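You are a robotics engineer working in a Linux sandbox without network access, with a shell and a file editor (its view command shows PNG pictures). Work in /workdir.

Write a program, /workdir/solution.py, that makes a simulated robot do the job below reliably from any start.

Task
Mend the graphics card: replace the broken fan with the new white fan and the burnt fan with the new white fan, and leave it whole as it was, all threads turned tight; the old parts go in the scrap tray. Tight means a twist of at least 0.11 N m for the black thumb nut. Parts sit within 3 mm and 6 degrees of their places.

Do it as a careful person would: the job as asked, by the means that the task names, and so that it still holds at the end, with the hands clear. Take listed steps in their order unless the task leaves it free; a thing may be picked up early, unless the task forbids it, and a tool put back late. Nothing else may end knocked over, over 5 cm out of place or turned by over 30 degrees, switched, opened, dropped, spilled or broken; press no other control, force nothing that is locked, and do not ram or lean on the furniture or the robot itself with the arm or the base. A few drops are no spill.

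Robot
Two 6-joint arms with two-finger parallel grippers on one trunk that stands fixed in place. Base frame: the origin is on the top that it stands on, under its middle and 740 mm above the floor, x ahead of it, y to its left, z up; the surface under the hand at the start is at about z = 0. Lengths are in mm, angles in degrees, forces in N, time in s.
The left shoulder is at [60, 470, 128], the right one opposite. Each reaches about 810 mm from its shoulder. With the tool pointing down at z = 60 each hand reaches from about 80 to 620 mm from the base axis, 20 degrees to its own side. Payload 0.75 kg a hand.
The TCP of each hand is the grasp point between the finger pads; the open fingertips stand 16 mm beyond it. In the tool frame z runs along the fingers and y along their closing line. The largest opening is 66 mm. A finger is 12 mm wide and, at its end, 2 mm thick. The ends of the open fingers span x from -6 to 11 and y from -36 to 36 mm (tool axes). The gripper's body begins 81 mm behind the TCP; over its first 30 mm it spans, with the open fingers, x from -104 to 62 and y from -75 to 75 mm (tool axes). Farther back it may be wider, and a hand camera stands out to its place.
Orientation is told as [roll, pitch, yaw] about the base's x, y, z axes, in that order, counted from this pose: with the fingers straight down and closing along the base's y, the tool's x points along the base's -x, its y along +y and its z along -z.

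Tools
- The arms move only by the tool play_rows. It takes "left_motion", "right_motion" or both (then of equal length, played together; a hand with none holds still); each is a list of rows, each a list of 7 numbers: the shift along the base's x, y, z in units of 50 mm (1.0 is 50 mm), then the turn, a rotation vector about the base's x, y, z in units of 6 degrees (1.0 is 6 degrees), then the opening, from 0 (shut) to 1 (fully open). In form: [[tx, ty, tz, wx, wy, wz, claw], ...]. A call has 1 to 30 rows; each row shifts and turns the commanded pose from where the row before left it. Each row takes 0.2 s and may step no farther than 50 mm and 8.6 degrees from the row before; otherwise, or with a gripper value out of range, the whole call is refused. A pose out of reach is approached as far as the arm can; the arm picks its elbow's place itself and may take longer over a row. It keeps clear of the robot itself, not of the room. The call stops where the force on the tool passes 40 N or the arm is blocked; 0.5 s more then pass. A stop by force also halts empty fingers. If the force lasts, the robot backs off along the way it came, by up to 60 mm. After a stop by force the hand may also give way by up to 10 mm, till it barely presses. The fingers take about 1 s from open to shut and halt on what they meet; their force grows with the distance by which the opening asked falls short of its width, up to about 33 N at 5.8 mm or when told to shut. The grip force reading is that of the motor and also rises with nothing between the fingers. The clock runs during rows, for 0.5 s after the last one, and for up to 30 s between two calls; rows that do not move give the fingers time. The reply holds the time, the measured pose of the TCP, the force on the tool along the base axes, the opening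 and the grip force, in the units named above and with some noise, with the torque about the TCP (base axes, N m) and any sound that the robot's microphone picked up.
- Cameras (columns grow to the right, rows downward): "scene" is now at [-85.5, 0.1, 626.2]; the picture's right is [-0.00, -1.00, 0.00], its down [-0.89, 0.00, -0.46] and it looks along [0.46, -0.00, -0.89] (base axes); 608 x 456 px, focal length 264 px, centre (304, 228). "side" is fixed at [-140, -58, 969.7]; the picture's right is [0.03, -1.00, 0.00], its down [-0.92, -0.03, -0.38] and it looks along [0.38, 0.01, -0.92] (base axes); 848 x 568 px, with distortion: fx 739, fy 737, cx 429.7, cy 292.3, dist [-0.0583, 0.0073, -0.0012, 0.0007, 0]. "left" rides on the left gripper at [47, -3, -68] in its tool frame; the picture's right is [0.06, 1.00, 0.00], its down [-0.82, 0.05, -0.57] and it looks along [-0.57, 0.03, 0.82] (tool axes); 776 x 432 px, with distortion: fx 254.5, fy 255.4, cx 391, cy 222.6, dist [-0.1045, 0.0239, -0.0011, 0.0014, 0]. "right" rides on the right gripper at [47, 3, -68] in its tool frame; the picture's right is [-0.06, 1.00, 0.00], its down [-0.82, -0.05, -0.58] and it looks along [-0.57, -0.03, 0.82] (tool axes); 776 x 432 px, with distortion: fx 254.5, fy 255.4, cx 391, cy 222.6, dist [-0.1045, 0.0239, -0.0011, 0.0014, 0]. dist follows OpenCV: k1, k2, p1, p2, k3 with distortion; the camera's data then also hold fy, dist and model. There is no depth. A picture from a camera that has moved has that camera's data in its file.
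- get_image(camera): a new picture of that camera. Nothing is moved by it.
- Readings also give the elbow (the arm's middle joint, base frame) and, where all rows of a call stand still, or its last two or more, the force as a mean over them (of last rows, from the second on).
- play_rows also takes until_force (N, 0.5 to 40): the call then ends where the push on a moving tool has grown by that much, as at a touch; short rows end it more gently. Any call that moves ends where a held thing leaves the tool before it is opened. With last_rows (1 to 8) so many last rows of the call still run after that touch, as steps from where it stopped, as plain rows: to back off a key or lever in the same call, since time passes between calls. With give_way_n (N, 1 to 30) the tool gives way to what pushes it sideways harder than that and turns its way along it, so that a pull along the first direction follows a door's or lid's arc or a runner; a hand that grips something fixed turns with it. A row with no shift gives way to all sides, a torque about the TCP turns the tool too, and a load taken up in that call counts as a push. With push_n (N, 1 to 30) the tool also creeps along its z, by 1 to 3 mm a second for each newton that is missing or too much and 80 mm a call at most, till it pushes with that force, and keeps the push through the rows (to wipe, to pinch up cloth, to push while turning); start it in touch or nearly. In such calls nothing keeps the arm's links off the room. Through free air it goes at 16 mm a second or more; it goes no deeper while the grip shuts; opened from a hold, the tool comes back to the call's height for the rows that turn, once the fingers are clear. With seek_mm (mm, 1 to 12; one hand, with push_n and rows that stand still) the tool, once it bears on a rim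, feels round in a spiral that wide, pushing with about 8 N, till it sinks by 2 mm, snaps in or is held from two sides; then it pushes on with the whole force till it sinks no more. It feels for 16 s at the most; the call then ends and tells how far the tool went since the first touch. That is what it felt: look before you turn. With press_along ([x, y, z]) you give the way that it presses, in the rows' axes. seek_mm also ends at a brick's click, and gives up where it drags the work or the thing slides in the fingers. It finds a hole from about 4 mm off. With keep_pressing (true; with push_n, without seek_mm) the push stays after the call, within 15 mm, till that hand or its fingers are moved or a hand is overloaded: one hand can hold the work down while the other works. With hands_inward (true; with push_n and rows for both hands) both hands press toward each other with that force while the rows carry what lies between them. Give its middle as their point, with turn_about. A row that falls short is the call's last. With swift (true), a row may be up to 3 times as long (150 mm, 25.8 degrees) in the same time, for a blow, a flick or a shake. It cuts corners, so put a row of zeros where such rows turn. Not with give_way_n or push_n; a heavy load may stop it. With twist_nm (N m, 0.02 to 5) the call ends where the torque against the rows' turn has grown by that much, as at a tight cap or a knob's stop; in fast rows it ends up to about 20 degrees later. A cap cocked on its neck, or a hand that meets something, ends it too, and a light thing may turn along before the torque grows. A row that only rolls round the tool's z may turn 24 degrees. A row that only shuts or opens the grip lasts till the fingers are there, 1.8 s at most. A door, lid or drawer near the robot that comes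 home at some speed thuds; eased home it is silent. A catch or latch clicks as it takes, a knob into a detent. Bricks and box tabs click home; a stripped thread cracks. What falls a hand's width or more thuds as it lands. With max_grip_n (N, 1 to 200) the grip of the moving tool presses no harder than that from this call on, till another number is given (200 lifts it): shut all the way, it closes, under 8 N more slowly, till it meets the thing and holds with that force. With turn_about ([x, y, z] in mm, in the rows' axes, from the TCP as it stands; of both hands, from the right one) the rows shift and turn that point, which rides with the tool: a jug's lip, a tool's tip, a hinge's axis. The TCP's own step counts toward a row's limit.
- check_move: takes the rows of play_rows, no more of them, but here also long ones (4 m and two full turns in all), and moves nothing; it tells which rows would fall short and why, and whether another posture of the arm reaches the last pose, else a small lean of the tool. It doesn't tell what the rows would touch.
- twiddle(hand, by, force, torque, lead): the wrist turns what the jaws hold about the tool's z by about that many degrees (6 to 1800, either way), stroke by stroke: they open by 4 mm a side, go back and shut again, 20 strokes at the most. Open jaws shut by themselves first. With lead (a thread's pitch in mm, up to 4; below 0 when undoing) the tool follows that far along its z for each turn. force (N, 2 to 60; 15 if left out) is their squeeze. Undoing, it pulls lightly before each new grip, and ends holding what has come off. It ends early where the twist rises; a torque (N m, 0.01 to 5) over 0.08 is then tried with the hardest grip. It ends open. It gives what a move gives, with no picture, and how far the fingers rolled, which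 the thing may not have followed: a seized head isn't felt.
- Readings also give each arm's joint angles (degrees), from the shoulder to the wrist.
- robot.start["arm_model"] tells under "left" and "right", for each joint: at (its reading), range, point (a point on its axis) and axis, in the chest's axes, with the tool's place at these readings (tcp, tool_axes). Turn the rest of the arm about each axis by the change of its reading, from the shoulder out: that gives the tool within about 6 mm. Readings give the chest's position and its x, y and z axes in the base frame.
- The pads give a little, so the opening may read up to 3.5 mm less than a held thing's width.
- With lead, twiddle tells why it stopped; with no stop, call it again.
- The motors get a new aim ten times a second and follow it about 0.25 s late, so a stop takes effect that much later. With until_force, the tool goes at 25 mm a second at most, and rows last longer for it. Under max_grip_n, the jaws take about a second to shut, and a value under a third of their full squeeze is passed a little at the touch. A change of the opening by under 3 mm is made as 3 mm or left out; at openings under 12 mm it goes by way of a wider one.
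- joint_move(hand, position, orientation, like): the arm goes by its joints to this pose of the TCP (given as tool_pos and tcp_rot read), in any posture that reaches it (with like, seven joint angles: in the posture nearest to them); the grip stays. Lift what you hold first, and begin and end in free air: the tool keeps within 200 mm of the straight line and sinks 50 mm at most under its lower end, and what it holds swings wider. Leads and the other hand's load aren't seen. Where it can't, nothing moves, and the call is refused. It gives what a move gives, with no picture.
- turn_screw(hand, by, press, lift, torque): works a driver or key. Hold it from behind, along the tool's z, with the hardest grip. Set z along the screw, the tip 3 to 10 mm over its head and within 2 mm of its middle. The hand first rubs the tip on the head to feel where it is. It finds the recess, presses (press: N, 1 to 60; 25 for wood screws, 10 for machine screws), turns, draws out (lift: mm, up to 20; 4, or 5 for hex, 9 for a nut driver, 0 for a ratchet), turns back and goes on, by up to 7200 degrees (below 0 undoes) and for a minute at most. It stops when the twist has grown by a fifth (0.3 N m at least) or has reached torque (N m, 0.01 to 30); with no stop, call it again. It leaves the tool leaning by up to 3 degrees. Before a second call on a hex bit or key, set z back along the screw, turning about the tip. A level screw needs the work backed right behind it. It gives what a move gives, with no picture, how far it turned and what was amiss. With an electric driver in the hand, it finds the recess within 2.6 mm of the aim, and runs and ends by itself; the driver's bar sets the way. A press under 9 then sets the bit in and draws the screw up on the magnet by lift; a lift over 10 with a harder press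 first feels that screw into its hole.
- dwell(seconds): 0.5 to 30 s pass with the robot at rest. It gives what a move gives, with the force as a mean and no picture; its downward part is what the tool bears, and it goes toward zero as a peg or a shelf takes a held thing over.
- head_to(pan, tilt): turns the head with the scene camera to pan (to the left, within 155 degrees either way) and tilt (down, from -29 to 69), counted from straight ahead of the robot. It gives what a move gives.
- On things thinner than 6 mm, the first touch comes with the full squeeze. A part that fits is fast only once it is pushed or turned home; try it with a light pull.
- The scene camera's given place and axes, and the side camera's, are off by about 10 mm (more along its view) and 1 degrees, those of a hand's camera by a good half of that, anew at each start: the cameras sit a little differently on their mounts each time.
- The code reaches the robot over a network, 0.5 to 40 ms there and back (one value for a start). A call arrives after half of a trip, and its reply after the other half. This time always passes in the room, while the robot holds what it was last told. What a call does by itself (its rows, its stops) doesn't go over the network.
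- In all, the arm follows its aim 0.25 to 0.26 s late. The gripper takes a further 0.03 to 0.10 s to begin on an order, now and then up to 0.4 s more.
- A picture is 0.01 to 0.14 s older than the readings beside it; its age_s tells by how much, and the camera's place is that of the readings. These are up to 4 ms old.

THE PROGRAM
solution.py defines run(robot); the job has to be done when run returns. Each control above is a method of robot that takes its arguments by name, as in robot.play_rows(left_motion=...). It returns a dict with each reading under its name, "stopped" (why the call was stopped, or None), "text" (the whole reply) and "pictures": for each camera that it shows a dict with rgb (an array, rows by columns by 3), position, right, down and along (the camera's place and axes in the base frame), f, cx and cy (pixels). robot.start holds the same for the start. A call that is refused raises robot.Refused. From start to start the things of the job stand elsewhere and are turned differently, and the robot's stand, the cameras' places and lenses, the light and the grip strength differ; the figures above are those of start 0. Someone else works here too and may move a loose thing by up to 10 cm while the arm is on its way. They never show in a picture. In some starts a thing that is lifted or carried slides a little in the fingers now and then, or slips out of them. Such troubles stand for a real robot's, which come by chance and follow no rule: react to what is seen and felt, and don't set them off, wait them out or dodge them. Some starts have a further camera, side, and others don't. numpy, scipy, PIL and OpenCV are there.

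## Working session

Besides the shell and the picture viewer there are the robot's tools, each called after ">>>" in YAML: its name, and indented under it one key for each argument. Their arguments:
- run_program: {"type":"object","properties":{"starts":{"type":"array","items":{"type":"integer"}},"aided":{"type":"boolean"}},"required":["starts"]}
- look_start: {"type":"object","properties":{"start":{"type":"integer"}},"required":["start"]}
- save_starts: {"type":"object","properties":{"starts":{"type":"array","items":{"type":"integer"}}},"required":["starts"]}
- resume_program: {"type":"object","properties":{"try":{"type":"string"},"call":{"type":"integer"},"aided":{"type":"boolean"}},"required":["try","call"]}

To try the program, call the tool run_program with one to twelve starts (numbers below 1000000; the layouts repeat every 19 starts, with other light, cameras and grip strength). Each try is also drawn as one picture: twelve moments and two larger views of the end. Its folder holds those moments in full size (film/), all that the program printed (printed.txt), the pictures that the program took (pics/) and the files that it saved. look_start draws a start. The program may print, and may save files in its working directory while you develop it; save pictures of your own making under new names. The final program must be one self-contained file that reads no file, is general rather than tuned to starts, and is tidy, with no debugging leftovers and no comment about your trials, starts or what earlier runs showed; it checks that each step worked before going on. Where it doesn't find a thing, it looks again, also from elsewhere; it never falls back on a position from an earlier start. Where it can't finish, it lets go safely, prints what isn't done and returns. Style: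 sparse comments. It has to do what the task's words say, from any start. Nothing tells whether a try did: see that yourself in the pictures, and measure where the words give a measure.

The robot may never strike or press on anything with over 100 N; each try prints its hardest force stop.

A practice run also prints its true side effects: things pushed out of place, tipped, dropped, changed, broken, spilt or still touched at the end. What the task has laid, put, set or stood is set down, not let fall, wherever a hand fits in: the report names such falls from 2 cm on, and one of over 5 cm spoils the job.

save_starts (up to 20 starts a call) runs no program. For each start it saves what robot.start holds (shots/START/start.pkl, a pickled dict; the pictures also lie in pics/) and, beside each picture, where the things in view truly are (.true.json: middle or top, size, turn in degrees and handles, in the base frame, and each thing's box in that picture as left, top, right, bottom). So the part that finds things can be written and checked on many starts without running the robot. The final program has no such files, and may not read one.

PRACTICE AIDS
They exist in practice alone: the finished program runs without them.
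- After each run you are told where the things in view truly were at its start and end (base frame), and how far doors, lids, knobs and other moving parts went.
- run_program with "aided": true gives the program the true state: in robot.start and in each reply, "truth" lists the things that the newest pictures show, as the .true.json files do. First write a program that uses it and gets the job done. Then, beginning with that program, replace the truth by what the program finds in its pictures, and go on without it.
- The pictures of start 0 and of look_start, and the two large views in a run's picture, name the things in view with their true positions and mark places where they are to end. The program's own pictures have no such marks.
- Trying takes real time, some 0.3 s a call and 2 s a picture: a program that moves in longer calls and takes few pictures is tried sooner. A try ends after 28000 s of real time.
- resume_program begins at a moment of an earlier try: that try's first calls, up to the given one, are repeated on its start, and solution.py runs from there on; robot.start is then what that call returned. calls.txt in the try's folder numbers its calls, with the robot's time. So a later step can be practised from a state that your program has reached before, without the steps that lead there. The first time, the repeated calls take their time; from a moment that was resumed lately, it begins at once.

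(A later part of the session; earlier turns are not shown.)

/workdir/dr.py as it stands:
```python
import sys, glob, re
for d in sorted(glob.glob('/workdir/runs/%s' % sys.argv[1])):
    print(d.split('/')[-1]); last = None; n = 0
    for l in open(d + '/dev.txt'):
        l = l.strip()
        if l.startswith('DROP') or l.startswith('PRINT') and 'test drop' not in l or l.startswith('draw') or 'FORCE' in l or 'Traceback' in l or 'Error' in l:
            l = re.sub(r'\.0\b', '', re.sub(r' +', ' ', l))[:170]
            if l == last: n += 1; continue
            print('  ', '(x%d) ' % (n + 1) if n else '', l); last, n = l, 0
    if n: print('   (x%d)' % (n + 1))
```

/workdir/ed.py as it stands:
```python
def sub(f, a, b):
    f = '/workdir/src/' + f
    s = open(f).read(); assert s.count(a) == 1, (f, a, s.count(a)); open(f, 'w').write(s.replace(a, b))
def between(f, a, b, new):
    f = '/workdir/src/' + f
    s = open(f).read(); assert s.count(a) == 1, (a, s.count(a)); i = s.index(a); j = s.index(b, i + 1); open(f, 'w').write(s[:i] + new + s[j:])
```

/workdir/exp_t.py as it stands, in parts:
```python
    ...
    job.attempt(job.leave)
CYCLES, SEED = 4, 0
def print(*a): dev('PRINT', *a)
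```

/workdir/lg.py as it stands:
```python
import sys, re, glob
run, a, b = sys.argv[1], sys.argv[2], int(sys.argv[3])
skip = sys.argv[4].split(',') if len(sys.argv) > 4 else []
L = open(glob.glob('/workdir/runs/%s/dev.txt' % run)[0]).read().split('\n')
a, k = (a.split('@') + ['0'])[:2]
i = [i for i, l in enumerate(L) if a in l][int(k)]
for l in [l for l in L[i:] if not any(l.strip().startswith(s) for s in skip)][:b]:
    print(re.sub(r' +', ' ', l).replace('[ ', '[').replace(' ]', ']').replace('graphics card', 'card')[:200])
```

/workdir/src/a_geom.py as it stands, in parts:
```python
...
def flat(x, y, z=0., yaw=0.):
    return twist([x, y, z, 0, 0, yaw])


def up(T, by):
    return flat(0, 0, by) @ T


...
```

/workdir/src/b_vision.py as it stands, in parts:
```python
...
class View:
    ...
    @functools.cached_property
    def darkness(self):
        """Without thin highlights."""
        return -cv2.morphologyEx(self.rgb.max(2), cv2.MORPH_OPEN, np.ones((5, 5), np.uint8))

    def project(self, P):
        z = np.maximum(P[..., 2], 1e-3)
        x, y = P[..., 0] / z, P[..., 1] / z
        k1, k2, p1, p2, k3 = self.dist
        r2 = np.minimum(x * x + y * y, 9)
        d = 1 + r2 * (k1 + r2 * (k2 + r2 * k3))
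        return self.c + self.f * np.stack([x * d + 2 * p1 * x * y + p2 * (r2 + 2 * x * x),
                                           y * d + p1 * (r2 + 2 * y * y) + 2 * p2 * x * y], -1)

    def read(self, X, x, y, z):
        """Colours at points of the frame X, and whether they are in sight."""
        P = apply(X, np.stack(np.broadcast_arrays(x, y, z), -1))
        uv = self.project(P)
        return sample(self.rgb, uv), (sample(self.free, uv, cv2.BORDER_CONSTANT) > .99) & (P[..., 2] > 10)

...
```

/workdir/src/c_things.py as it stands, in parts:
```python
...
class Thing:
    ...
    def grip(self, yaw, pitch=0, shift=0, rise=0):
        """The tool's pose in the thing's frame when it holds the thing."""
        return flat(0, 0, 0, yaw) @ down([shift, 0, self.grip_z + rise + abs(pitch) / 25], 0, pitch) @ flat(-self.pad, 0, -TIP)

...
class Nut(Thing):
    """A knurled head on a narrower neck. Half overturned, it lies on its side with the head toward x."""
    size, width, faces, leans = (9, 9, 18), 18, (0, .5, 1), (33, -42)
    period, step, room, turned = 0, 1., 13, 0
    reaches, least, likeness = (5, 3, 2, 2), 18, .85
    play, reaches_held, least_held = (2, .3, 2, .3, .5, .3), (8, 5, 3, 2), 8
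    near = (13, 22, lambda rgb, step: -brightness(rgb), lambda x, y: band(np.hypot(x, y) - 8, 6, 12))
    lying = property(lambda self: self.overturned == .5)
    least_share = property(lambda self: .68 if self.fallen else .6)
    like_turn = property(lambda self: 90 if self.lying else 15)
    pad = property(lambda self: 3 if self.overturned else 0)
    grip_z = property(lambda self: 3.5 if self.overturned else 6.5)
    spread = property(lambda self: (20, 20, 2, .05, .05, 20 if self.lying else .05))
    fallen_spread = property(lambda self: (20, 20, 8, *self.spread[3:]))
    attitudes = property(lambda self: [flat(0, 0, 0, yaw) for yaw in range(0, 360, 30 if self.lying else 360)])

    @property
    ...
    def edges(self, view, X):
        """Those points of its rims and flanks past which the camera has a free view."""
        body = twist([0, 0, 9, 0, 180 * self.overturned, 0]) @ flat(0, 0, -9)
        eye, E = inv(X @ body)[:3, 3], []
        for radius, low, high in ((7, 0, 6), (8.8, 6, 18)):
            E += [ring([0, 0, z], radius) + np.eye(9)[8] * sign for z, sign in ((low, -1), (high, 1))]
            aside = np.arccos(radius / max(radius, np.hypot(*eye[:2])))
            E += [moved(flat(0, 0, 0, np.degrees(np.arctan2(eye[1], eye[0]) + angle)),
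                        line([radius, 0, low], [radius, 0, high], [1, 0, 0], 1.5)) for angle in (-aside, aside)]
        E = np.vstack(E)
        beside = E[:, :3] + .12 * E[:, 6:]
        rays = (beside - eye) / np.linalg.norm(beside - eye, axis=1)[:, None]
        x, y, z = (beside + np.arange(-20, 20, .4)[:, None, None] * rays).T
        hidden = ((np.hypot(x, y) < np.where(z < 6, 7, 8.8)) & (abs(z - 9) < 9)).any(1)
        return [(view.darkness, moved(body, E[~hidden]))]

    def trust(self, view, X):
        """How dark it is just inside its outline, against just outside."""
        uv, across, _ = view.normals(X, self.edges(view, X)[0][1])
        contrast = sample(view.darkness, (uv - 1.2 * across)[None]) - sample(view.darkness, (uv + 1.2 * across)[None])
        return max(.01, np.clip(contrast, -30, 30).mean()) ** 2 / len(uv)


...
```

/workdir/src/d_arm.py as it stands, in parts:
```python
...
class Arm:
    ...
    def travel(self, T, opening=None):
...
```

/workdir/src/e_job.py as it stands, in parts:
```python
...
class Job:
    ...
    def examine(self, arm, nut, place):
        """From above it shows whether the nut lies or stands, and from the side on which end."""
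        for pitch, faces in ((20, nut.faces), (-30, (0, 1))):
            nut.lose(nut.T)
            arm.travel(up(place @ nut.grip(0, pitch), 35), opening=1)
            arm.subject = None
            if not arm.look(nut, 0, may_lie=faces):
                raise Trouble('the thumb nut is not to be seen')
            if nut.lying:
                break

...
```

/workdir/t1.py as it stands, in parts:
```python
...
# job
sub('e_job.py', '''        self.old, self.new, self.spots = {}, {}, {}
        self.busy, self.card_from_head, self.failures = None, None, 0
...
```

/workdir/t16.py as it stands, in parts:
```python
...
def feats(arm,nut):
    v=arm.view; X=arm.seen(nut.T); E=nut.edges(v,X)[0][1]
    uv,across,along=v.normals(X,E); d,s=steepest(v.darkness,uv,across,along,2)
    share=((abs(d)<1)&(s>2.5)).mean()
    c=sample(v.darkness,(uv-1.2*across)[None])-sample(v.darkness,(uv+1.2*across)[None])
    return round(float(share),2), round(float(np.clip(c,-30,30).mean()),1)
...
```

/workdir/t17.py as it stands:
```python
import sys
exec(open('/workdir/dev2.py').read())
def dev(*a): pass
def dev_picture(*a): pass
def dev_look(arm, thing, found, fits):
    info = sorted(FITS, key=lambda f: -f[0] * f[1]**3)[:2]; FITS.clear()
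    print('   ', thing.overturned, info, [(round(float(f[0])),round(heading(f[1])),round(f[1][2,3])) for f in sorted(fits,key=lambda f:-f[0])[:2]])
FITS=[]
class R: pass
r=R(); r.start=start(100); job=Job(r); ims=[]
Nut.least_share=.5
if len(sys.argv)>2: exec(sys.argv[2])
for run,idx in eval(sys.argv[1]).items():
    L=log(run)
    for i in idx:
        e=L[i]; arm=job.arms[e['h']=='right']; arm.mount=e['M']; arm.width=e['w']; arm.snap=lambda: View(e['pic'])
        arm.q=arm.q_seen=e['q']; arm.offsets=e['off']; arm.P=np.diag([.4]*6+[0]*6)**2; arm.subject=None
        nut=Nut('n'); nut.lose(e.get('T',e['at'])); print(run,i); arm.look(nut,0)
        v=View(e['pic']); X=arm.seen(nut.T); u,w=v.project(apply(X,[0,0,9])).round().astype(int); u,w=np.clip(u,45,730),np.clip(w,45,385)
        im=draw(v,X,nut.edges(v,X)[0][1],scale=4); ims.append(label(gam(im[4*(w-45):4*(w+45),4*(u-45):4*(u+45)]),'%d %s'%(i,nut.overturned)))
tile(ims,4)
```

View /workdir/v/a.png

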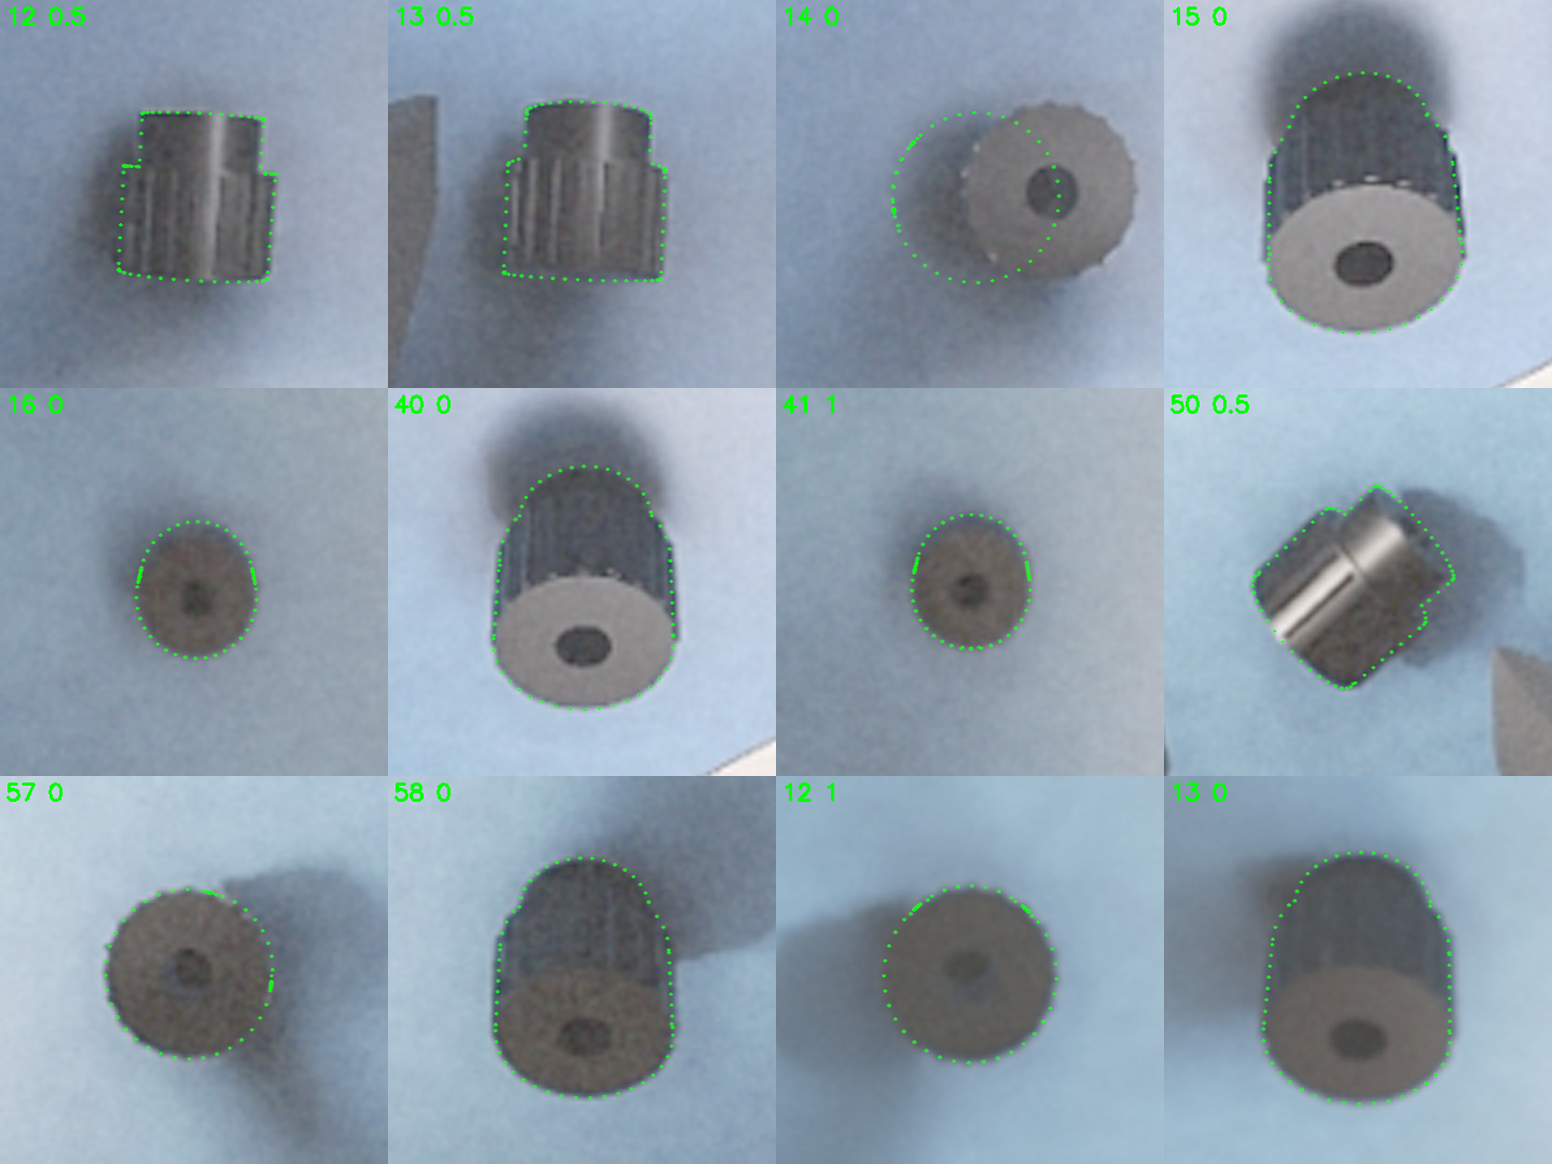

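```bash
cd /workdir; python3 - <<'EOF'
exec(open('ed.py').read())
between('b_vision.py', "    def darkness(self):", "    def project(self, P):", '''    def blackness(self):
        """High where it is dark and colourless; thin highlights are taken out."""
        return -cv2.morphologyEx(self.rgb.max(2) + np.ptp(self.rgb, axis=2), cv2.MORPH_OPEN, np.ones((5, 5), np.uint8))

''')
s=open('src/c_things.py').read().replace('view.darkness','view.blackness').replace('How dark it is','How black it is'); open('src/c_things.py','w').write(s)
for f in ('t16.py',): s=open(f).read().replace('v.darkness','v.blackness'); open(f,'w').write(s)
EOF
python3 t17.py "{'073_start203':[12,13,14,15,16,40,41],'074_start209':[50,57,58,12,13]}" | cut -c1-100;  python3 t14.py 067_start200 067_start203 067_start206 2>&1 | cut -c1-120 | awk 'NR%2==0'; V='Nut.least_share=.6'; (python3 t16.py 072_start200 "$V" > o1.txt 2>&1 &  python3 t16.py 073_start203,074_start209 "$V" > o2.txt 2>&1; wait); cat o1.txt o2.txt | grep -v 'near \[\] NONE' | cut -c1-90 | grep -v ' ok ' ; echo; cat o1.txt o2.txt | grep ' ok ' | sed 's/.* ok //' | awk '{print $2}' | tr -d '(,' | sort -n | tr '\n' ' '
```

```text
073_start203 12
    0.5 [(62, 0.79, 0.2), (62, 0.79, 0.2)] [(194, 135, -1), (193, 134, -1)]
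    1 [(41, 0.71, 0.2), (37, 0.62, 0.2)] [(92, 0, 0), (57, 0, 1)]
    0 [(44, 0.73, 0.2), (41, 0.69, 0.2)] [(113, 0, 0), (96, 0, 1)]
073_start203 13
    0.5 [(51, 0.71, 0.2), (49, 0.68, 0.2)] [(124, 134, -2), (105, 134, -1)]
    1 [(34, 0.59, 0.2), (33, 0.57, 0.2)] [(14, 0, 0), (12, 0, 0)]
    0 [(40, 0.67, 0.1), (34, 0.61, 0.2)] [(33, 0, 2), (25, 0, 2)]
073_start203 14
    0.5 [(49, 0.55, 0.2), (44, 0.56, 0.2)] [(24, 154, 0), (23, 149, 1)]
    1 [(43, 0.72, 0.2), (39, 0.67, 0.2)] [(101, 0, 0), (54, 0, 3)]
    0 [(38, 0.64, 0.2), (36, 0.64, 0.2)] [(55, 0, 1), (55, 0, 1)]
073_start203 15
    0.5 [(34, 0.52, 0.4), (34, 0.5, 0.5)] [(13, -34, 3)]
    1 [(30, 0.47, 0.5), (30, 0.47, 0.5)] []
    0 [(41, 0.65, 0.4), (32, 0.52, 0.5)] [(138, 0, 1), (20, 0, -3)]
073_start203 16
    0.5 [(52, 0.58, 0.4), (43, 0.58, 0.4)] [(39, -172, 1), (38, -54, 1)]
    1 [(56, 1.0, 0.3), (56, 1.0, 0.3)] [(835, 0, 2), (835, 0, 2)]
    0 [(56, 1.0, 0.3), (56, 1.0, 0.3)] [(870, 0, 0), (870, 0, 1)]
073_start203 40
    0.5 [(42, 0.62, 0.5), (40, 0.59, 0.5)] [(78, 148, 1), (64, 148, 1)]
    1 [(37, 0.59, 0.5), (35, 0.54, 0.5)] [(51, 0, 1), (38, 0, 1)]
    0 [(53, 0.83, 0.5), (33, 0.52, 0.6)] [(353, 0, 0), (35, 0, 0)]
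073_start203 41
    0.5 [(45, 0.62, 0.4), (44, 0.62, 0.4)] [(47, -137, -1), (44, -56, 1)]
    1 [(59, 1.0, 0.3), (59, 1.0, 0.3)] [(894, 0, 3), (894, 0, 3)]
    0 [(55, 1.0, 0.3), (55, 1.0, 0.3)] [(894, 0, 1), (894, 0, 1)]
074_start209 50
    0.5 [(51, 0.71, 0.4), (43, 0.61, 0.4)] [(179, -36, -2), (72, -35, 0)]
    1 [(36, 0.58, 0.4), (36, 0.58, 0.4)] [(65, 0, 1), (65, 0, 1)]
    0 [(30, 0.54, 0.4), (29, 0.5, 0.4)] [(36, 0, 0)]
074_start209 57
    0.5 [(50, 0.56, 0.2), (46, 0.52, 0.2)] [(26, -37, 0), (19, 174, 0)]
    1 [(43, 0.77, 0.2), (43, 0.77, 0.2)] [(225, 0, 3), (225, 0, 3)]
    0 [(55, 0.98, 0.1), (55, 0.98, 0.1)] [(735, 0, 1), (735, 0, 1)]
074_start209 58
    0.5 [(48, 0.71, 0.6), (47, 0.69, 0.6)] [(129, -32, -1), (122, -31, -1)]
    1 [(36, 0.55, 0.6), (34, 0.52, 0.6)] [(37, 0, 0), (31, 0, 0)]
    0 [(50, 0.79, 0.6), (45, 0.73, 0.4)] [(317, 0, 0), (216, 0, 0)]
074_start209 12
    0.5 [(46, 0.52, 0.2), (40, 0.53, 0.2)] [(20, 172, -1), (19, 171, -1)]
    1 [(57, 0.98, 0.1), (57, 0.98, 0.1)] [(767, 0, 2), (767, 0, 2)]
    0 [(56, 0.98, 0.1), (56, 0.98, 0.1)] [(766, 0, 0), (766, 0, 0)]
074_start209 13
    0.5 [(39, 0.57, 0.6), (37, 0.54, 0.6)] [(60, 166, -1), (48, 168, 0)]
    1 [(41, 0.6, 0.5), (40, 0.59, 0.5)] [(58, 0, 2), (57, 0, 0)]
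    0 [(50, 0.78, 0.4), (49, 0.78, 0.4)] [(262, 0, -1), (239, 0, 0)]
067_start200 27 [-0.09 -0.   22.38] [-0.09  0.06 22.3 ] [-0.11  0.08 22.37] 0.0 0.0
067_start200 77 [-0.67  0.04 21.3 ] [-0.65  0.05 21.31] [-0.68  0.07 21.4 ] 0.0 0.0
067_start200 83 [-0.94  0.   21.57] [-1.14  0.02 22.45] [-1.24  0.04 22.63] 0.0 0.0
067_start200 85 [-1.14  0.02 22.45] [-1.82 -0.06 22.05] [-1.84 -0.04 22.12] 0.0 0.0
067_start203 27 [ 0.27 -0.   21.82] [ 0.46 -0.05 22.25] [ 0.4  -0.07 22.39] 0.0 0.0
067_start203 85 [ 0.68 -0.15 22.83] [ 0.45 -0.11 23.72] [ 0.47 -0.09 23.8 ] 0.1 0.1
067_start203 87 [ 0.45 -0.11 23.72] [ 0.71 -0.15 23.44] [ 0.66 -0.13 23.61] 0.1 0.1
067_start203 93 [ 0.35 -0.1  23.29] [ 0.4  -0.11 23.16] [ 0.34 -0.12 23.31] 0.3 0.3
067_start206 20 [ 0.48  0.   22.9 ] [ 0.47 -0.01 23.  ] [ 0.42  0.03 23.09] 0.0 0.0
067_start206 93 [ 0.19  0.   21.44] [ 0.42 -0.03 21.9 ] [ 0.39  0.04 21.9 ] 0.3 0.3
067_start206 95 [ 0.42 -0.03 21.9 ] [ 0.42 -0.04 21.92] [ 0.36 -0.03 22.04] 0.3 0.3
067_start206 101 [-0.34  0.02 21.89] [ 0.21  0.08 21.3 ] [ 0.24  0.12 21.24] 0.1 0.1
072 1 near [(0, 9.0)] WRONG 0.5 (0.73, 21.2) -1 z 52 sl 0 3.4
072 2 near [] WRONG 0 (0.54, 22.0) 0 z 136 sl 0 5.1
072 3 near [] FALSE 0.5 (0.62, 23.9) 1 z 136 sl 0 5.1
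072 10 near [] FALSE 0.5 (0.49, 16.4) 69 z 136 sl 0 5.0
072 11 near [] FALSE 0.5 (0.57, 17.1) -1 z 135 sl 0 5.0
072 30 near [(90, 8.0)] WRONG 1 (0.75, 28.7) 1 z 48 sl 30 1.3
072 35 near [(90, 68.0)] NONE 0  0 z 134 sl 0 1.3
072 38 near [(90, 68.0)] NONE 0  0 z 129 sl 1 1.3
072 39 near [(90, 68.0)] NONE 0  0 z 71 sl 16 3.8
072 40 near [(90, 68.0)] NONE 0  0 z 131 sl 0 1.3
072 43 near [(90, 68.0)] NONE 0  0 z 134 sl 0 2.5
072 48 near [] FALSE 0.5 (0.61, 15.3) 0 z 134 sl 0 2.7
072 49 near [] FALSE 0.5 (0.63, 12.6) -1 z 51 sl 3 5.1
072 50 near [] FALSE 1 (0.42, 16.5) -1 z 136 sl 0 3.7
072 53 near [] FALSE 0 (0.62, 20.7) 1 z 133 sl 0 2.5
072 56 near [] FALSE 0.5 (0.56, 17.8) 0 z 138 sl 0 1.3
072 57 near [] FALSE 0.5 (0.67, 17.2) 1 z 132 sl 0 3.7
072 58 near [] FALSE 0.5 (0.61, 15.8) 54 z 135 sl 1 3.6
072 60 near [] FALSE 1 (0.64, 18.4) 52 z 136 sl 0 4.9
072 64 near [] FALSE 1 (0.59, 17.0) 0 z 133 sl 0 2.5
072 66 near [] FALSE 0 (0.59, 19.8) -2 z 49 sl 0 4.9
072 67 near [] FALSE 0.5 (0.56, 20.7) -1 z 136 sl 1 5.0
072 69 near [] FALSE 1 (0.59, 20.8) 1 z 132 sl 0 4.9
072 71 near [] FALSE 0 (0.59, 17.4) -1 z 134 sl 1 5.0
073 28 near [(1, 72.0)] WRONG 0 (0.62, 21.8) 81 z 187 sl 0 4.9
074 2 near [] FALSE 0.5 (0.8, 26.1) 0 z 132 sl 0 4.8
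074 3 near [] FALSE 0.5 (0.38, 15.1) 82 z 134 sl 0 4.7
074 44 near [] FALSE 0.5 (0.61, 23.6) 68 z 133 sl 0 5.0
074 48 near [] FALSE 0.5 (0.61, 22.1) 57 z 135 sl 0 4.8

0.5 0.62 0.65 0.68 0.7 0.7 0.71 0.72 0.72 0.75 0.75 0.75 0.76 0.76 0.78 0.79 0.8 0.8 0.8 0.8 0.81 0.81 0.81 0.82 0.82 0.82 0.83 0.83 0.83 0.84 0.84 0.84 0.84 0.84 0.84 0.84 0.85 0.85 0.86 0.86 0.86 0.86 0.86 0.86 0.87 0.87 0.87 0.88 0.88 0.88 0.88 0.89 0.89 0.89 0.9 0.91 0.92 0.92 0.92 0.92 0.92 0.92 0.93 0.94 0.94 0.95 0.95 0.95 0.96 0.96 0.96 0.96 0.97 0.97 0.97 0.98 0.98 0.98 0.98 0.98 0.99 0.99 0.99 1.0 1.0 1.0 1.0 1.0 1.0 1.0 1.0 1.0 1.0 1.0 1.0 1.0 1.0 
```

```bash
cd /workdir; python3 - <<'EOF'
exec(open('ed.py').read())
sub('c_things.py', ".68 if self.fallen else .6", ".66 if self.fallen else .6")
sub('e_job.py', "arm.travel(up(place @ nut.grip(0, pitch), 35), opening=1)", "arm.travel(up(place @ nut.grip(0, pitch) @ flat(0, 0, -55), 10), opening=1)")
EOF
sed -i 's/^CYCLES, SEED = 4, 0/CYCLES, SEED = 4, 1/' exp_t.py; python3 build.py exp_t.py
```

```text
(no output)
```

>>> resume_program:
  try: "067_start205"
  call: 215
  aided: true

```text
start 205: the program ran to its end; ended at 835 s after 325 calls; force stops 0; side effects: none; picture: runs/075_start205/film.png
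truly, at the start (base frame, mm): clamped graphics card middle [224.0, 25.0, 36.0], turned -73.0 degrees; white fan middle [184.0, 337.0, 10.0], turned -85.0 degrees; white fan middle [224.0, 25.0, 54.0], turned -73.0 degrees; white fan middle [191.0, 253.0, 10.0], turned -85.0 degrees; red shroud middle [224.0, 25.0, 59.0], turned -73.0 degrees; black thumb nut middle [195.0, 119.0, 72.0], turned -73.0 degrees; black thumb nut middle [253.0, -70.0, 72.0], turned -73.0 degrees; broken fan middle [207.0, 80.0, 54.0], turned -73.0 degrees; burnt fan middle [241.0, -31.0, 54.0], turned -73.0 degrees; vga scrap top [196.0, -262.0, 4.0], turned -104.0 degrees; graphics card leaflet middle [469.0, 9.0, 133.0], turned -84.0 degrees; scrap tray middle [196.0, -262.0, 14.0], turned -104.0 degrees; spares tray middle [188.0, 295.0, 6.0], turned -85.0 degrees
truly, at the end (base frame, mm): clamped graphics card middle [224.0, 25.0, 36.0], turned -73.0 degrees; white fan middle [184.0, 337.0, 10.0], turned -85.0 degrees; white fan middle [224.0, 25.0, 54.0], turned -73.0 degrees; white fan middle [191.0, 253.0, 10.0], turned -85.0 degrees; red shroud middle [224.0, 25.0, 59.0], turned -73.0 degrees; black thumb nut middle [-25.0, 204.0, 9.0], turned -107.0 degrees; black thumb nut middle [70.0, -149.0, 9.0], turned -69.0 degrees; broken fan middle [207.0, 80.0, 54.0], turned -73.0 degrees; burnt fan middle [241.0, -31.0, 54.0], turned -73.0 degrees; vga scrap top [196.0, -262.0, 4.0], turned -104.0 degrees; yellow cloth middle [293.0, -587.0, 18.0], its own corners [[178.0, -602.0, 2.0], [280.0, -582.0, 1.0], [345.0, -509.0, 6.0], [255.0, -639.0, 2.0]], 22% lying open; spares tray middle [188.0, 295.0, 6.0], turned -85.0 degrees; scrap tray middle [196.0, -262.0, 14.0], turned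 -104.0 degrees; orange staff t-shirt middle [327.0, 697.0, 48.0], its own corners (two of the hem, then the upper outer ends) [[336.0, 603.0, 8.0], [308.0, 707.0, 6.0], [457.0, 617.0, 16.0], [268.0, 628.0, 5.0]], the middle of its top edge [360.0, 808.0, 8.0], 12% lying open; wash basket middle [350.0, 705.0, 35.0], turned -90.0 degrees
```

>>> resume_program:
  try: "067_start206"
  call: 206
  aided: true

```text
start 206: the program ran to its end; ended at 565 s after 172 calls; force stops 0; side effects: none; picture: runs/076_start206/film.png
truly, at the start (base frame, mm): clamped graphics card middle [241.0, -88.0, 36.0], turned -88.0 degrees; white fan middle [252.0, 239.0, 10.0], turned -107.0 degrees; white fan middle [241.0, -88.0, 54.0], turned -88.0 degrees; white fan middle [227.0, 159.0, 10.0], turned -107.0 degrees; red shroud middle [241.0, -88.0, 59.0], turned -88.0 degrees; black thumb nut middle [238.0, 11.0, 72.0], turned -88.0 degrees; black thumb nut middle [244.0, -187.0, 72.0], turned -88.0 degrees; broken fan middle [239.0, -30.0, 54.0], turned -88.0 degrees; burnt fan middle [243.0, -146.0, 54.0], turned -88.0 degrees; vga scrap top [223.0, -379.0, 4.0], turned -67.0 degrees; orange staff t-shirt middle [327.0, 597.0, 48.0], its own corners (two of the hem, then the upper outer ends) [[336.0, 503.0, 8.0], [308.0, 607.0, 6.0], [457.0, 517.0, 16.0], [268.0, 528.0, 5.0]], the middle of its top edge [360.0, 708.0, 8.0], 12% lying open; wash basket middle [350.0, 605.0, 35.0], turned -90.0 degrees; scrap tray middle [223.0, -379.0, 14.0], turned -67.0 degrees; spares tray middle [239.0, 199.0, 6.0], turned -107.0 degrees; graphics card leaflet middle [478.0, -69.0, 133.0], turned -89.0 degrees
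truly, at the end (base frame, mm): clamped graphics card middle [241.0, -88.0, 36.0], turned -88.0 degrees; white fan middle [252.0, 239.0, 10.0], turned -107.0 degrees; white fan middle [241.0, -88.0, 54.0], turned -88.0 degrees; white fan middle [227.0, 159.0, 10.0], turned -107.0 degrees; red shroud middle [241.0, -88.0, 59.0], turned -88.0 degrees; black thumb nut middle [69.0, -7.0, 8.0], turned 164.0 degrees; black thumb nut middle [25.0, -188.0, 9.0], turned 48.0 degrees; broken fan middle [239.0, -30.0, 54.0], turned -88.0 degrees; burnt fan middle [243.0, -146.0, 54.0], turned -88.0 degrees; vga scrap top [223.0, -379.0, 4.0], turned -67.0 degrees; orange staff t-shirt middle [327.0, 597.0, 48.0], its own corners (two of the hem, then the upper outer ends) [[336.0, 503.0, 8.0], [308.0, 607.0, 6.0], [457.0, 517.0, 16.0], [268.0, 528.0, 5.0]], the middle of its top edge [360.0, 708.0, 8.0], 12% lying open; scrap tray middle [223.0, -379.0, 14.0], turned -67.0 degrees; wash basket middle [350.0, 605.0, 35.0], turned -90.0 degrees; yellow cloth middle [293.0, -687.0, 18.0], its own corners [[178.0, -702.0, 2.0], [280.0, -682.0, 1.0], [345.0, -609.0, 6.0], [255.0, -739.0, 2.0]], 22% lying open; spares tray middle [239.0, 199.0, 6.0], turned -107.0 degrees; graphics card leaflet middle [478.0, -69.0, 133.0], turned -89.0 degrees
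GAVE UP
```

```bash
cd /workdir; python3 dr.py '07[56]_*'; grep -h 'tipping\|FELL' runs/07[56]_*/dev.txt | cut -c1-100
```

```text
075_start205
    DROP #1 [138. 153.] []
    PRINT result [-25. 205.] [([-28, 202, 9], 0, -66), ([146, -103, 9], 0, 27)] failures 1
    DROP #18 [234. -78.] [([-28, 202, 9], 0, -66), ([104, -69, 9], 0, 19)]
    PRINT result [ 74. -145.] [([-28, 202, 9], 0, -66), ([69, -142, 9], 0, 27)] failures 1
    DROP #27 [166. 135.] [([40, 175, 8], 90, -70), ([69, -142, 9], 0, 27)]
    PRINT drop: the thumb nut slipped out of the fingers
    PRINT result [-23. 206.] [([-25, 204, 9], 0, -107), ([69, -142, 9], 0, 27)] failures 2
    DROP #43 [226. -86.] [([-25, 204, 9], 0, -107), ([58, -151, 9], 180, -134)]
    PRINT result [ 74. -149.] [([-25, 204, 9], 0, -107), ([70, -149, 9], 0, -69)] failures 1
076_start206
    DROP #1 [185. 43.] [([69, -7, 8], 90, 164), ([25, -188, 9], 0, 48)]
    PRINT drop: the thumb nut is not to be seen
    PRINT drop: the hand does not get to its place
   (x2)  PRINT drop: the thumb nut is not to be seen
   (x4)
   tipping 60 [(-36, 0, [-24.0, 208.0], 137), (-36, 0, [-24.0, 208.0], 162), (-36, 0, [-24.0, 208.0]
   tipping 60 [(-52, 0, [72.0, -152.0], -2), (-52, 0, [72.0, -152.0], 23), (-50, 0, [48.0, -152.0], 
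   tipping 60 [(-33, 0, [-24.0, 208.0], 137), (-33, 0, [-24.0, 208.0], 162), (-33, 0, [-24.0, 208.0]
   tipping 60 [(-35, 0, [-24.0, 208.0], 137), (-35, 0, [-24.0, 208.0], 162), (-35, 0, [-24.0, 208.0]
   tipping 60 [(-59, 0, [72.0, -152.0], -2), (-59, 0, [72.0, -152.0], 23), (-58, 0, [48.0, -152.0], 
   FELL SHORT [-1.01  2.22  5.53  0.26 -7.99  8.15]
   FELL SHORT [-0.02  1.69  3.61  0.05 -5.96  4.06]
   FELL SHORT [ 0.61  1.68  3.59 -0.01 -5.93  4.07]
   FELL SHORT [ 0.61  1.64  3.62 -0.02 -6.01  3.98]
   FELL SHORT [ 0.59  1.63  3.55 -0.03 -5.94  3.96]
   FELL SHORT [ 0.59  1.64  3.51 -0.03 -5.91  3.96]
   FELL SHORT [ 0.61  1.58  3.57 -0.05 -6.01  3.98]
   FELL SHORT [ 0.61  1.58  3.52 -0.05 -5.96  3.98]
   FELL SHORT [ 0.62  1.6   3.49 -0.05 -5.95  3.99]
   FELL SHORT [ 0.62  1.61  3.44 -0.05 -5.91  3.99]
   FELL SHORT [ 0.64  1.55  3.5  -0.07 -6.01  4.02]
   FELL SHORT [ 0.64  1.54  3.49 -0.08 -5.99  3.92]
   FELL SHORT [ 0.64  1.54  3.44 -0.08 -5.95  3.92]
   FELL SHORT [  0.42   3.05   7.27  -0.77 -11.22 -10.26]
   FELL SHORT [  0.87   2.36   9.33  -0.9  -14.44 -10.02]
   FELL SHORT [  0.88   1.93   9.11  -0.92 -14.33 -10.04]
   FELL SHORT [  0.9    1.47   8.83  -0.89 -14.26 -10.08]
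   FELL SHORT [  0.9    1.47   8.82  -0.89 -14.24 -10.08]
   FELL SHORT [  0.91   1.42   8.88  -0.94 -14.34 -10.06]
   FELL SHORT [  0.93   1.44   8.78  -0.93 -14.26  -9.94]
   FELL SHORT [  0.93   1.44   8.77  -0.93 -14.24  -9.94]
   FELL SHORT [  0.93   1.45   8.72  -0.92 -14.21  -9.94]
   FELL SHORT [  0.93   1.45   8.71  -0.92 -14.2   -9.95]
   FELL SHORT [  0.95   1.4    8.77  -0.97 -14.3   -9.92]
   FELL SHORT [  0.91   1.36   8.8   -0.88 -14.34  -9.98]
   FELL SHORT [  0.9    1.33   8.88  -0.88 -14.38  -9.99]
```

```bash
cd /workdir; python3 lg.py 076_start206 'DROP #1' 70 call,FELL,NOT,cand | cut -c1-200; python3 lg.py 075_start205 'DROP #27' 30 call,FELL,NOT,cand,plan | cut -c1-160; grep -n "check_move" exp*.py | head
```

```text
DROP #1 [185. 43.] [([69.0, -7.0, 8.0], 90, 164), ([25.0, -188.0, 9.0], 0, 48)]
PRINT drop: test drop
STEP drop thumb nut t 302.8
 look #8 left thumb nut OVER0.5 [(0.79, [-13.0, -43.0, 66.0, 75.0]), (0.79, [2.0, -59.0, 0.0, 75.0])] [(61, 0.86, 0.5), (61, 0.86, 0.5)] off [0.1 0.6 -0.9 -1.1 0.1 1.3] T [72.4 -4.7 -0.9 74.6 0.]
 look #9 left thumb nut OVER0.5 [(0.69, [1.0, -1.0, 0.0, 0.0])] [(51, 0.71, 0.3), (51, 0.71, 0.3)] off [0.5 0.5 -1. -1.1 -0. 1.2] T [69.8 -5.1 -0.9 74.2 0.]
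 plan 26 left yaw -90 pitch 18 [-0. -7.]
 plan 26 left yaw -90 pitch 18 [-0. -7.]
 plan 26 left yaw -90 pitch 18 [-0. -7.]
 plan 26 left yaw -90 pitch 18 [-0. -7.]
PRINT drop: the thumb nut is not to be seen
STEP drop thumb nut t 346.1
 look #11 right thumb nut [(0.86, [-12.0, -0.0, 67.0, -74.0]), (0.72, [1.0, -4.0, 1.0, -74.0])] [(44, 0.8, 0.3), (44, 0.8, 0.3)] off [-0.1 -0.2 0.1 0.4 -0.5 2.1] T [72.9 -5.1 0.4 -0. 0.]
 look #11 right thumb nut OVER1 [(0.86, [-12.0, -0.0, 67.0, -74.0]), (0.72, [1.0, -4.0, 1.0, -74.0])] [(41, 0.73, 0.3), (39, 0.71, 0.3)] off [-0.1 0.2 0.1 0.3 -0.5 2.1] T [73. -5.6 1.4 -0. 0.]
 look #11 right thumb nut OVER0.5 [(0.86, [-12.0, -0.0, 67.0, -74.0]), (0.72, [1.0, -4.0, 1.0, -74.0])] [(59, 0.82, 0.3), (59, 0.82, 0.3)] off [-0.2 -1. 0.2 0.4 -0.5 2.3] T [73.7 -2.2 -2. 74.2 0.]
 plan 121 right yaw 0 pitch 0 [3. 0.]
 plan 121 right yaw 0 pitch 0 [3. 0.]
 plan 121 right yaw 0 pitch 0 [3. 0.]
 spot thumb nut right 45 [8. -252.] -80
 plan 121 right yaw 0 pitch 0 [3. 0.]
 look #12 right thumb nut OVER0.5 [(0.78, [-2.0, 0.0, 0.0, 0.0])] [(58, 0.81, 0.3), (58, 0.81, 0.3)] off [0. -0.9 0. 0.4 -0.4 2.3] T [71.5 -2.3 -2. 74.1 0.]
 settle 11 [5.33 0.13 32.86 -0.44 0.06 2.81]
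PRINT drop: the hand does not get to its place
STEP drop thumb nut t 371.6
 look #13 right thumb nut OVER0.5 [(0.75, [1.0, -2.0, 0.0, 0.0])] [(57, 0.79, 0.3), (57, 0.79, 0.3)] off [-0. -1. -0. 0.5 -0.2 2.2] T [71.5 -2.7 -2.2 74.1 0.]
 plan 131 right yaw 90 pitch 3 [0. 4.]
 plan 131 right yaw 90 pitch 3 [0. 4.]
 plan 131 right yaw 90 pitch 3 [0. 4.]
 plan 131 right yaw 90 pitch 3 [0. 4.]
 look #14 right thumb nut OVER0.5 [(0.98, [0.0, -4.0, 0.0, 0.0])] [(65, 0.78, 0.3), (65, 0.78, 0.3)] off [-0.1 -0.9 -0. 0.5 -0.1 2.3] T [71. -4.1 -2.3 74.1 0.]
 settle 11 [4.28 -1.93 58.61 -3.2 0.37 -11.26]
PRINT drop: the hand does not get to its place
STEP drop thumb nut t 390.0
 look #15 right thumb nut OVER0.5 [(0.75, [1.0, -3.0, 0.0, 0.0])] [(56, 0.78, 0.2), (56, 0.78, 0.2)] off [-0.1 -0.9 -0. 0.7 0.1 2.4] T [70.8 -4.7 -2.4 74. 0.]
 plan 208 right yaw 0 pitch 27 [-4. 0.]
 plan 125 left yaw 180 pitch 3 [-4. 0.]
 look #22 left thumb nut OVER0.5 [(0.95, [-49.0, -71.0, 68.0, -74.0]), (0.86, [67.0, -49.0, 68.0, -74.0])] [(37, 0.73, 1.3), (35, 0.7, 1.3)] off [0.4 1. -1. -1.1 -0.1 1.2] T [226.6 -126.6 75.3 156.3 0
PRINT drop: the thumb nut is not to be seen
STEP drop thumb nut t 446.9
 look #26 right thumb nut OVER0.5 [(0.77, [1.0, -3.0, 0.0, 0.0])] [(49, 0.69, 0.3), (49, 0.69, 0.3)] off [-0.1 -0.9 -0. 0.7 0.2 2.4] T [70.8 -4.9 -2.4 74. 0.]
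 plan 173 right yaw 0 pitch 24 [-3. 0.]
 plan 125 left yaw 180 pitch 3 [-4. 0.]
 look #33 left thumb nut OVER0.5 [(0.8, [2.0, -42.0, 68.0, -74.0]), (0.77, [-42.0, 61.0, 68.0, -74.0])] [(46, 0.69, 1.2), (45, 0.68, 1.2)] off [0.1 0.4 -1.1 -0.8 -0.1 1.2] T [63.3 -154.7 48. 23.5 0.]
 look #34 left thumb nut OVER0.5 [(0.72, [-22.0, -3.0, 0.0, 0.0])] [(49, 0.71, 1.0), (47, 0.68, 1.1)] off [0. 0.1 -1.1 -0.8 -0.2 1.2] T [39.3 -175.7 38.4 33.1 0.]
 look #36 left thumb nut OVER0.5 [(0.68, [66.0, 1.0, 2.0, -74.0])] [(23, 0.72, 0.4), (25, 0.62, 0.3)] off [-0. 0.1 -1.1 -0.6 -0.5 1.2] T [209.7 146.3 0.2 -107.2 0.]
PRINT drop: the thumb nut is not to be seen
STEP drop thumb nut t 524.0
 look #40 right thumb nut OVER0.5 [(0.74, [-1.0, -1.0, -0.0, 0.0])] [(57, 0.79, 0.3), (57, 0.79, 0.3)] off [-0.1 -0.9 -0. 0.7 0.2 2.4] T [70.7 -5. -2.5 73.9 0.]
 plan 173 right yaw 0 pitch 24 [-3. 0.]
 plan 125 left yaw 180 pitch 3 [-4. 0.]
 look #41 left thumb nut OVER0.5 [(0.79, [10.0, 6.0, 68.0, -74.0])] [(49, 0.68, 0.3), (41, 0.55, 0.4)] off [0.1 -0.6 -1.4 -0.6 0.1 1.2] T [71.2 0.9 49.2 81. 0.]
 plan 146 left yaw -90 pitch 18 [-0. -7.]
 plan 146 left yaw -90 pitch 18 [-0. -7.]
PRINT drop: the thumb nut is not to be seen
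STEP drop thumb nut t 545.6
 look #43 left thumb nut [(0.82, [1.0, 4.0, 17.0, -81.0])] [(37, 0.67, 0.5), (36, 0.64, 0.7)] off [0.2 -0.7 -1.4 -0.9 0.1 1.2] T [71.8 -1.7 63.1 0. 0.]
 look #43 left thumb nut OVER1 [(0.82, [1.0, 4.0, 17.0, -81.0])] [(41, 0.69, 0.5), (37, 0.66, 0.6)] off [0.1 -1.1 -1.6 -0.5 0.4 1.2] T [69.6 -2.6 51.8 0. 0.]
 look #43 left thumb nut OVER0.5 [(0.82, [1.0, 4.0, 17.0, -81.0])] [(48, 0.67, 0.6), (48, 0.61, 0.6)] off [0.1 -1.2 -1.7 -0.6 0.3 1.2] T [69. -3.4 48.3 71.7 0.]
 plan 35 left yaw 15 pitch 18 [7. 2.]
 plan 35 left yaw 15 pitch 18 [7. 2.]
 plan 35 left yaw 15 pitch 18 [7. 2.]
 plan 31 left yaw 15 pitch 21 [8. 2.]
PRINT drop: the thumb nut is not to be seen
STEP leave t 561.3

DROP #27 [166. 135.] [([40.0, 175.0, 8.0], 90, -70), ([69.0, -142.0, 9.0], 0, 27)]
PRINT drop: test drop
STEP drop thumb nut t 565.2
 look #32 left thumb nut OVER0.5 [(1.12, [1.0, 21.0, 0.0, -31.0]), (0.99, [3.0, 25.0, 66.0, -31.0])] [(75, 0.87, 0.3), (54, 0.6, 0.3)] off [1. 0.2 -0.1 0.7 -1.3
 look #32 left thumb nut OVER1 [(1.12, [1.0, 21.0, 0.0, -31.0]), (0.99, [3.0, 25.0, 66.0, -31.0])] [(37, 0.67, 0.4), (37, 0.66, 0.2)] off [1. 0.8 0.4 0.7 -1.8 -
 look #32 left thumb nut [(1.12, [1.0, 21.0, 0.0, -31.0]), (0.99, [3.0, 25.0, 66.0, -31.0])] [(39, 0.7, 0.3), (38, 0.61, 0.2)] off [1. 0.7 0.2 0.7 -1.7 -2.1] T 
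 look #33 left thumb nut OVER0.5 [(1.13, [2.0, 5.0, -0.0, 0.0])] [(79, 0.9, 0.3), (79, 0.9, 0.3)] off [1. 0.2 -0.1 0.7 -1.2 -2.] T [41.9 177.1 -1.5 18.2 0.]
 look #34 left thumb nut OVER0.5 [(1.23, [2.0, 5.0, 0.0, 0.0])] [(58, 0.79, 0.3), (36, 0.49, 0.4)] off [0.9 0.1 -0.1 0.7 -1.2 -2.] T [41.7 177.1 -1.6 18.2 0.]
 settle 2 [-0.35 -0.85 -0.74 0.09 -0.01 0.46]
 settle 2 [-0.33 -0.48 -0.03 -0.06 -0.23 0.23]
 tipping 60 [(-33, 0, [-24.0, 208.0], 137), (-33, 0, [-24.0, 208.0], 162), (-33, 0, [-24.0, 208.0], -173)]
 TEXT 604.6 stopped in row 15 (left hand): the held thing left the tool; the commanded pose is now the measured one
PRINT drop: the thumb nut slipped out of the fingers
STEP drop thumb nut t 608.3
 look #35 left thumb nut [(0.85, [40.0, 7.0, 0.0, 43.0]), (0.81, [21.0, 14.0, 66.0, 43.0])] [(39, 0.7, 0.5), (38, 0.68, 0.5)] off [0.9 0. -0.2 0.6 -1.3 -2.] T [
 look #35 left thumb nut OVER0.5 [(0.85, [40.0, 7.0, 0.0, 43.0]), (0.81, [21.0, 14.0, 66.0, 43.0])] [(61, 0.85, 0.5), (59, 0.83, 0.5)] off [0.9 0.1 -0.2 0.8 -1.
 look #36 left thumb nut OVER0.5 [(0.82, [2.0, -2.0, 0.0, 0.0])] [(64, 0.86, 0.3), (64, 0.86, 0.3)] off [0.8 0. -0.2 0.6 -1.3 -2.] T [8.9 176.7 -0.5 134.8 0.]
 look #37 left thumb nut OVER0.5 [(1.02, [0.0, -6.0, 0.0, 0.0])] [(48, 0.65, 0.3), (40, 0.54, 0.3)] off [0.9 -0. -0.2 0.7 -1.3 -2.] T [9. 176.8 -0.5 134.7 0.]
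 settle 3 [0.15 -0.98 -0.19 -0.29 -0.01 0.13]
 settle 2 [0.07 -0.49 0.07 -0.3 0.14 -0.2]
 tipping 60 [(-35, 0, [-24.0, 208.0], 137), (-35, 0, [-24.0, 208.0], 162), (-35, 0, [-24.0, 208.0], -173)]
 put thumb nut [-0.18 -0.61 -0.64 -0.26 -0.19 -0.42]
 TRUE [([-27.0, 204.0, 8.0], 90, -131), ([69.0, -142.0, 9.0], 0, 27)]
 look #38 left thumb nut OVER0.5 [(0.8, [1.0, -3.0, 0.0, -137.0]), (0.73, [4.0, -2.0, 66.0, -137.0])] [(70, 0.9, 0.2), (70, 0.9, 0.2)] off [0.9 -0. -0.2 0.7 -1.
 look #39 left thumb nut OVER0.5 [(0.72, [1.0, -3.0, 0.0, 0.0])] [(71, 0.89, 0.1), (71, 0.89, 0.1)] off [1. -0.2 -0.2 0.8 -1.4 -2.] T [-26.2 205.7 -0.3 137.4 0.
 settle 2 [0.48 -0.17 -0.7 0.25 0.34 0.04]
 settle 2 [0.5 -0.18 -0.2 0.13 0.32 0.07]
 put thumb nut [-0.43 1.08 0.77 0.22 0.39 0.49]
 TRUE [([-25.0, 204.0, 9.0], 0, -107), ([69.0, -142.0, 9.0], 0, 27)]
 look #40 left thumb nut [(0.89, [-11.0, -1.0, 0.0, -138.0]), (0.73, [-7.0, -2.0, 66.0, -138.0])] [(39, 0.71, 0.2), (39, 0.71, 0.2)] off [1.1 0.1 -0. 0.7 -1.4 -
```

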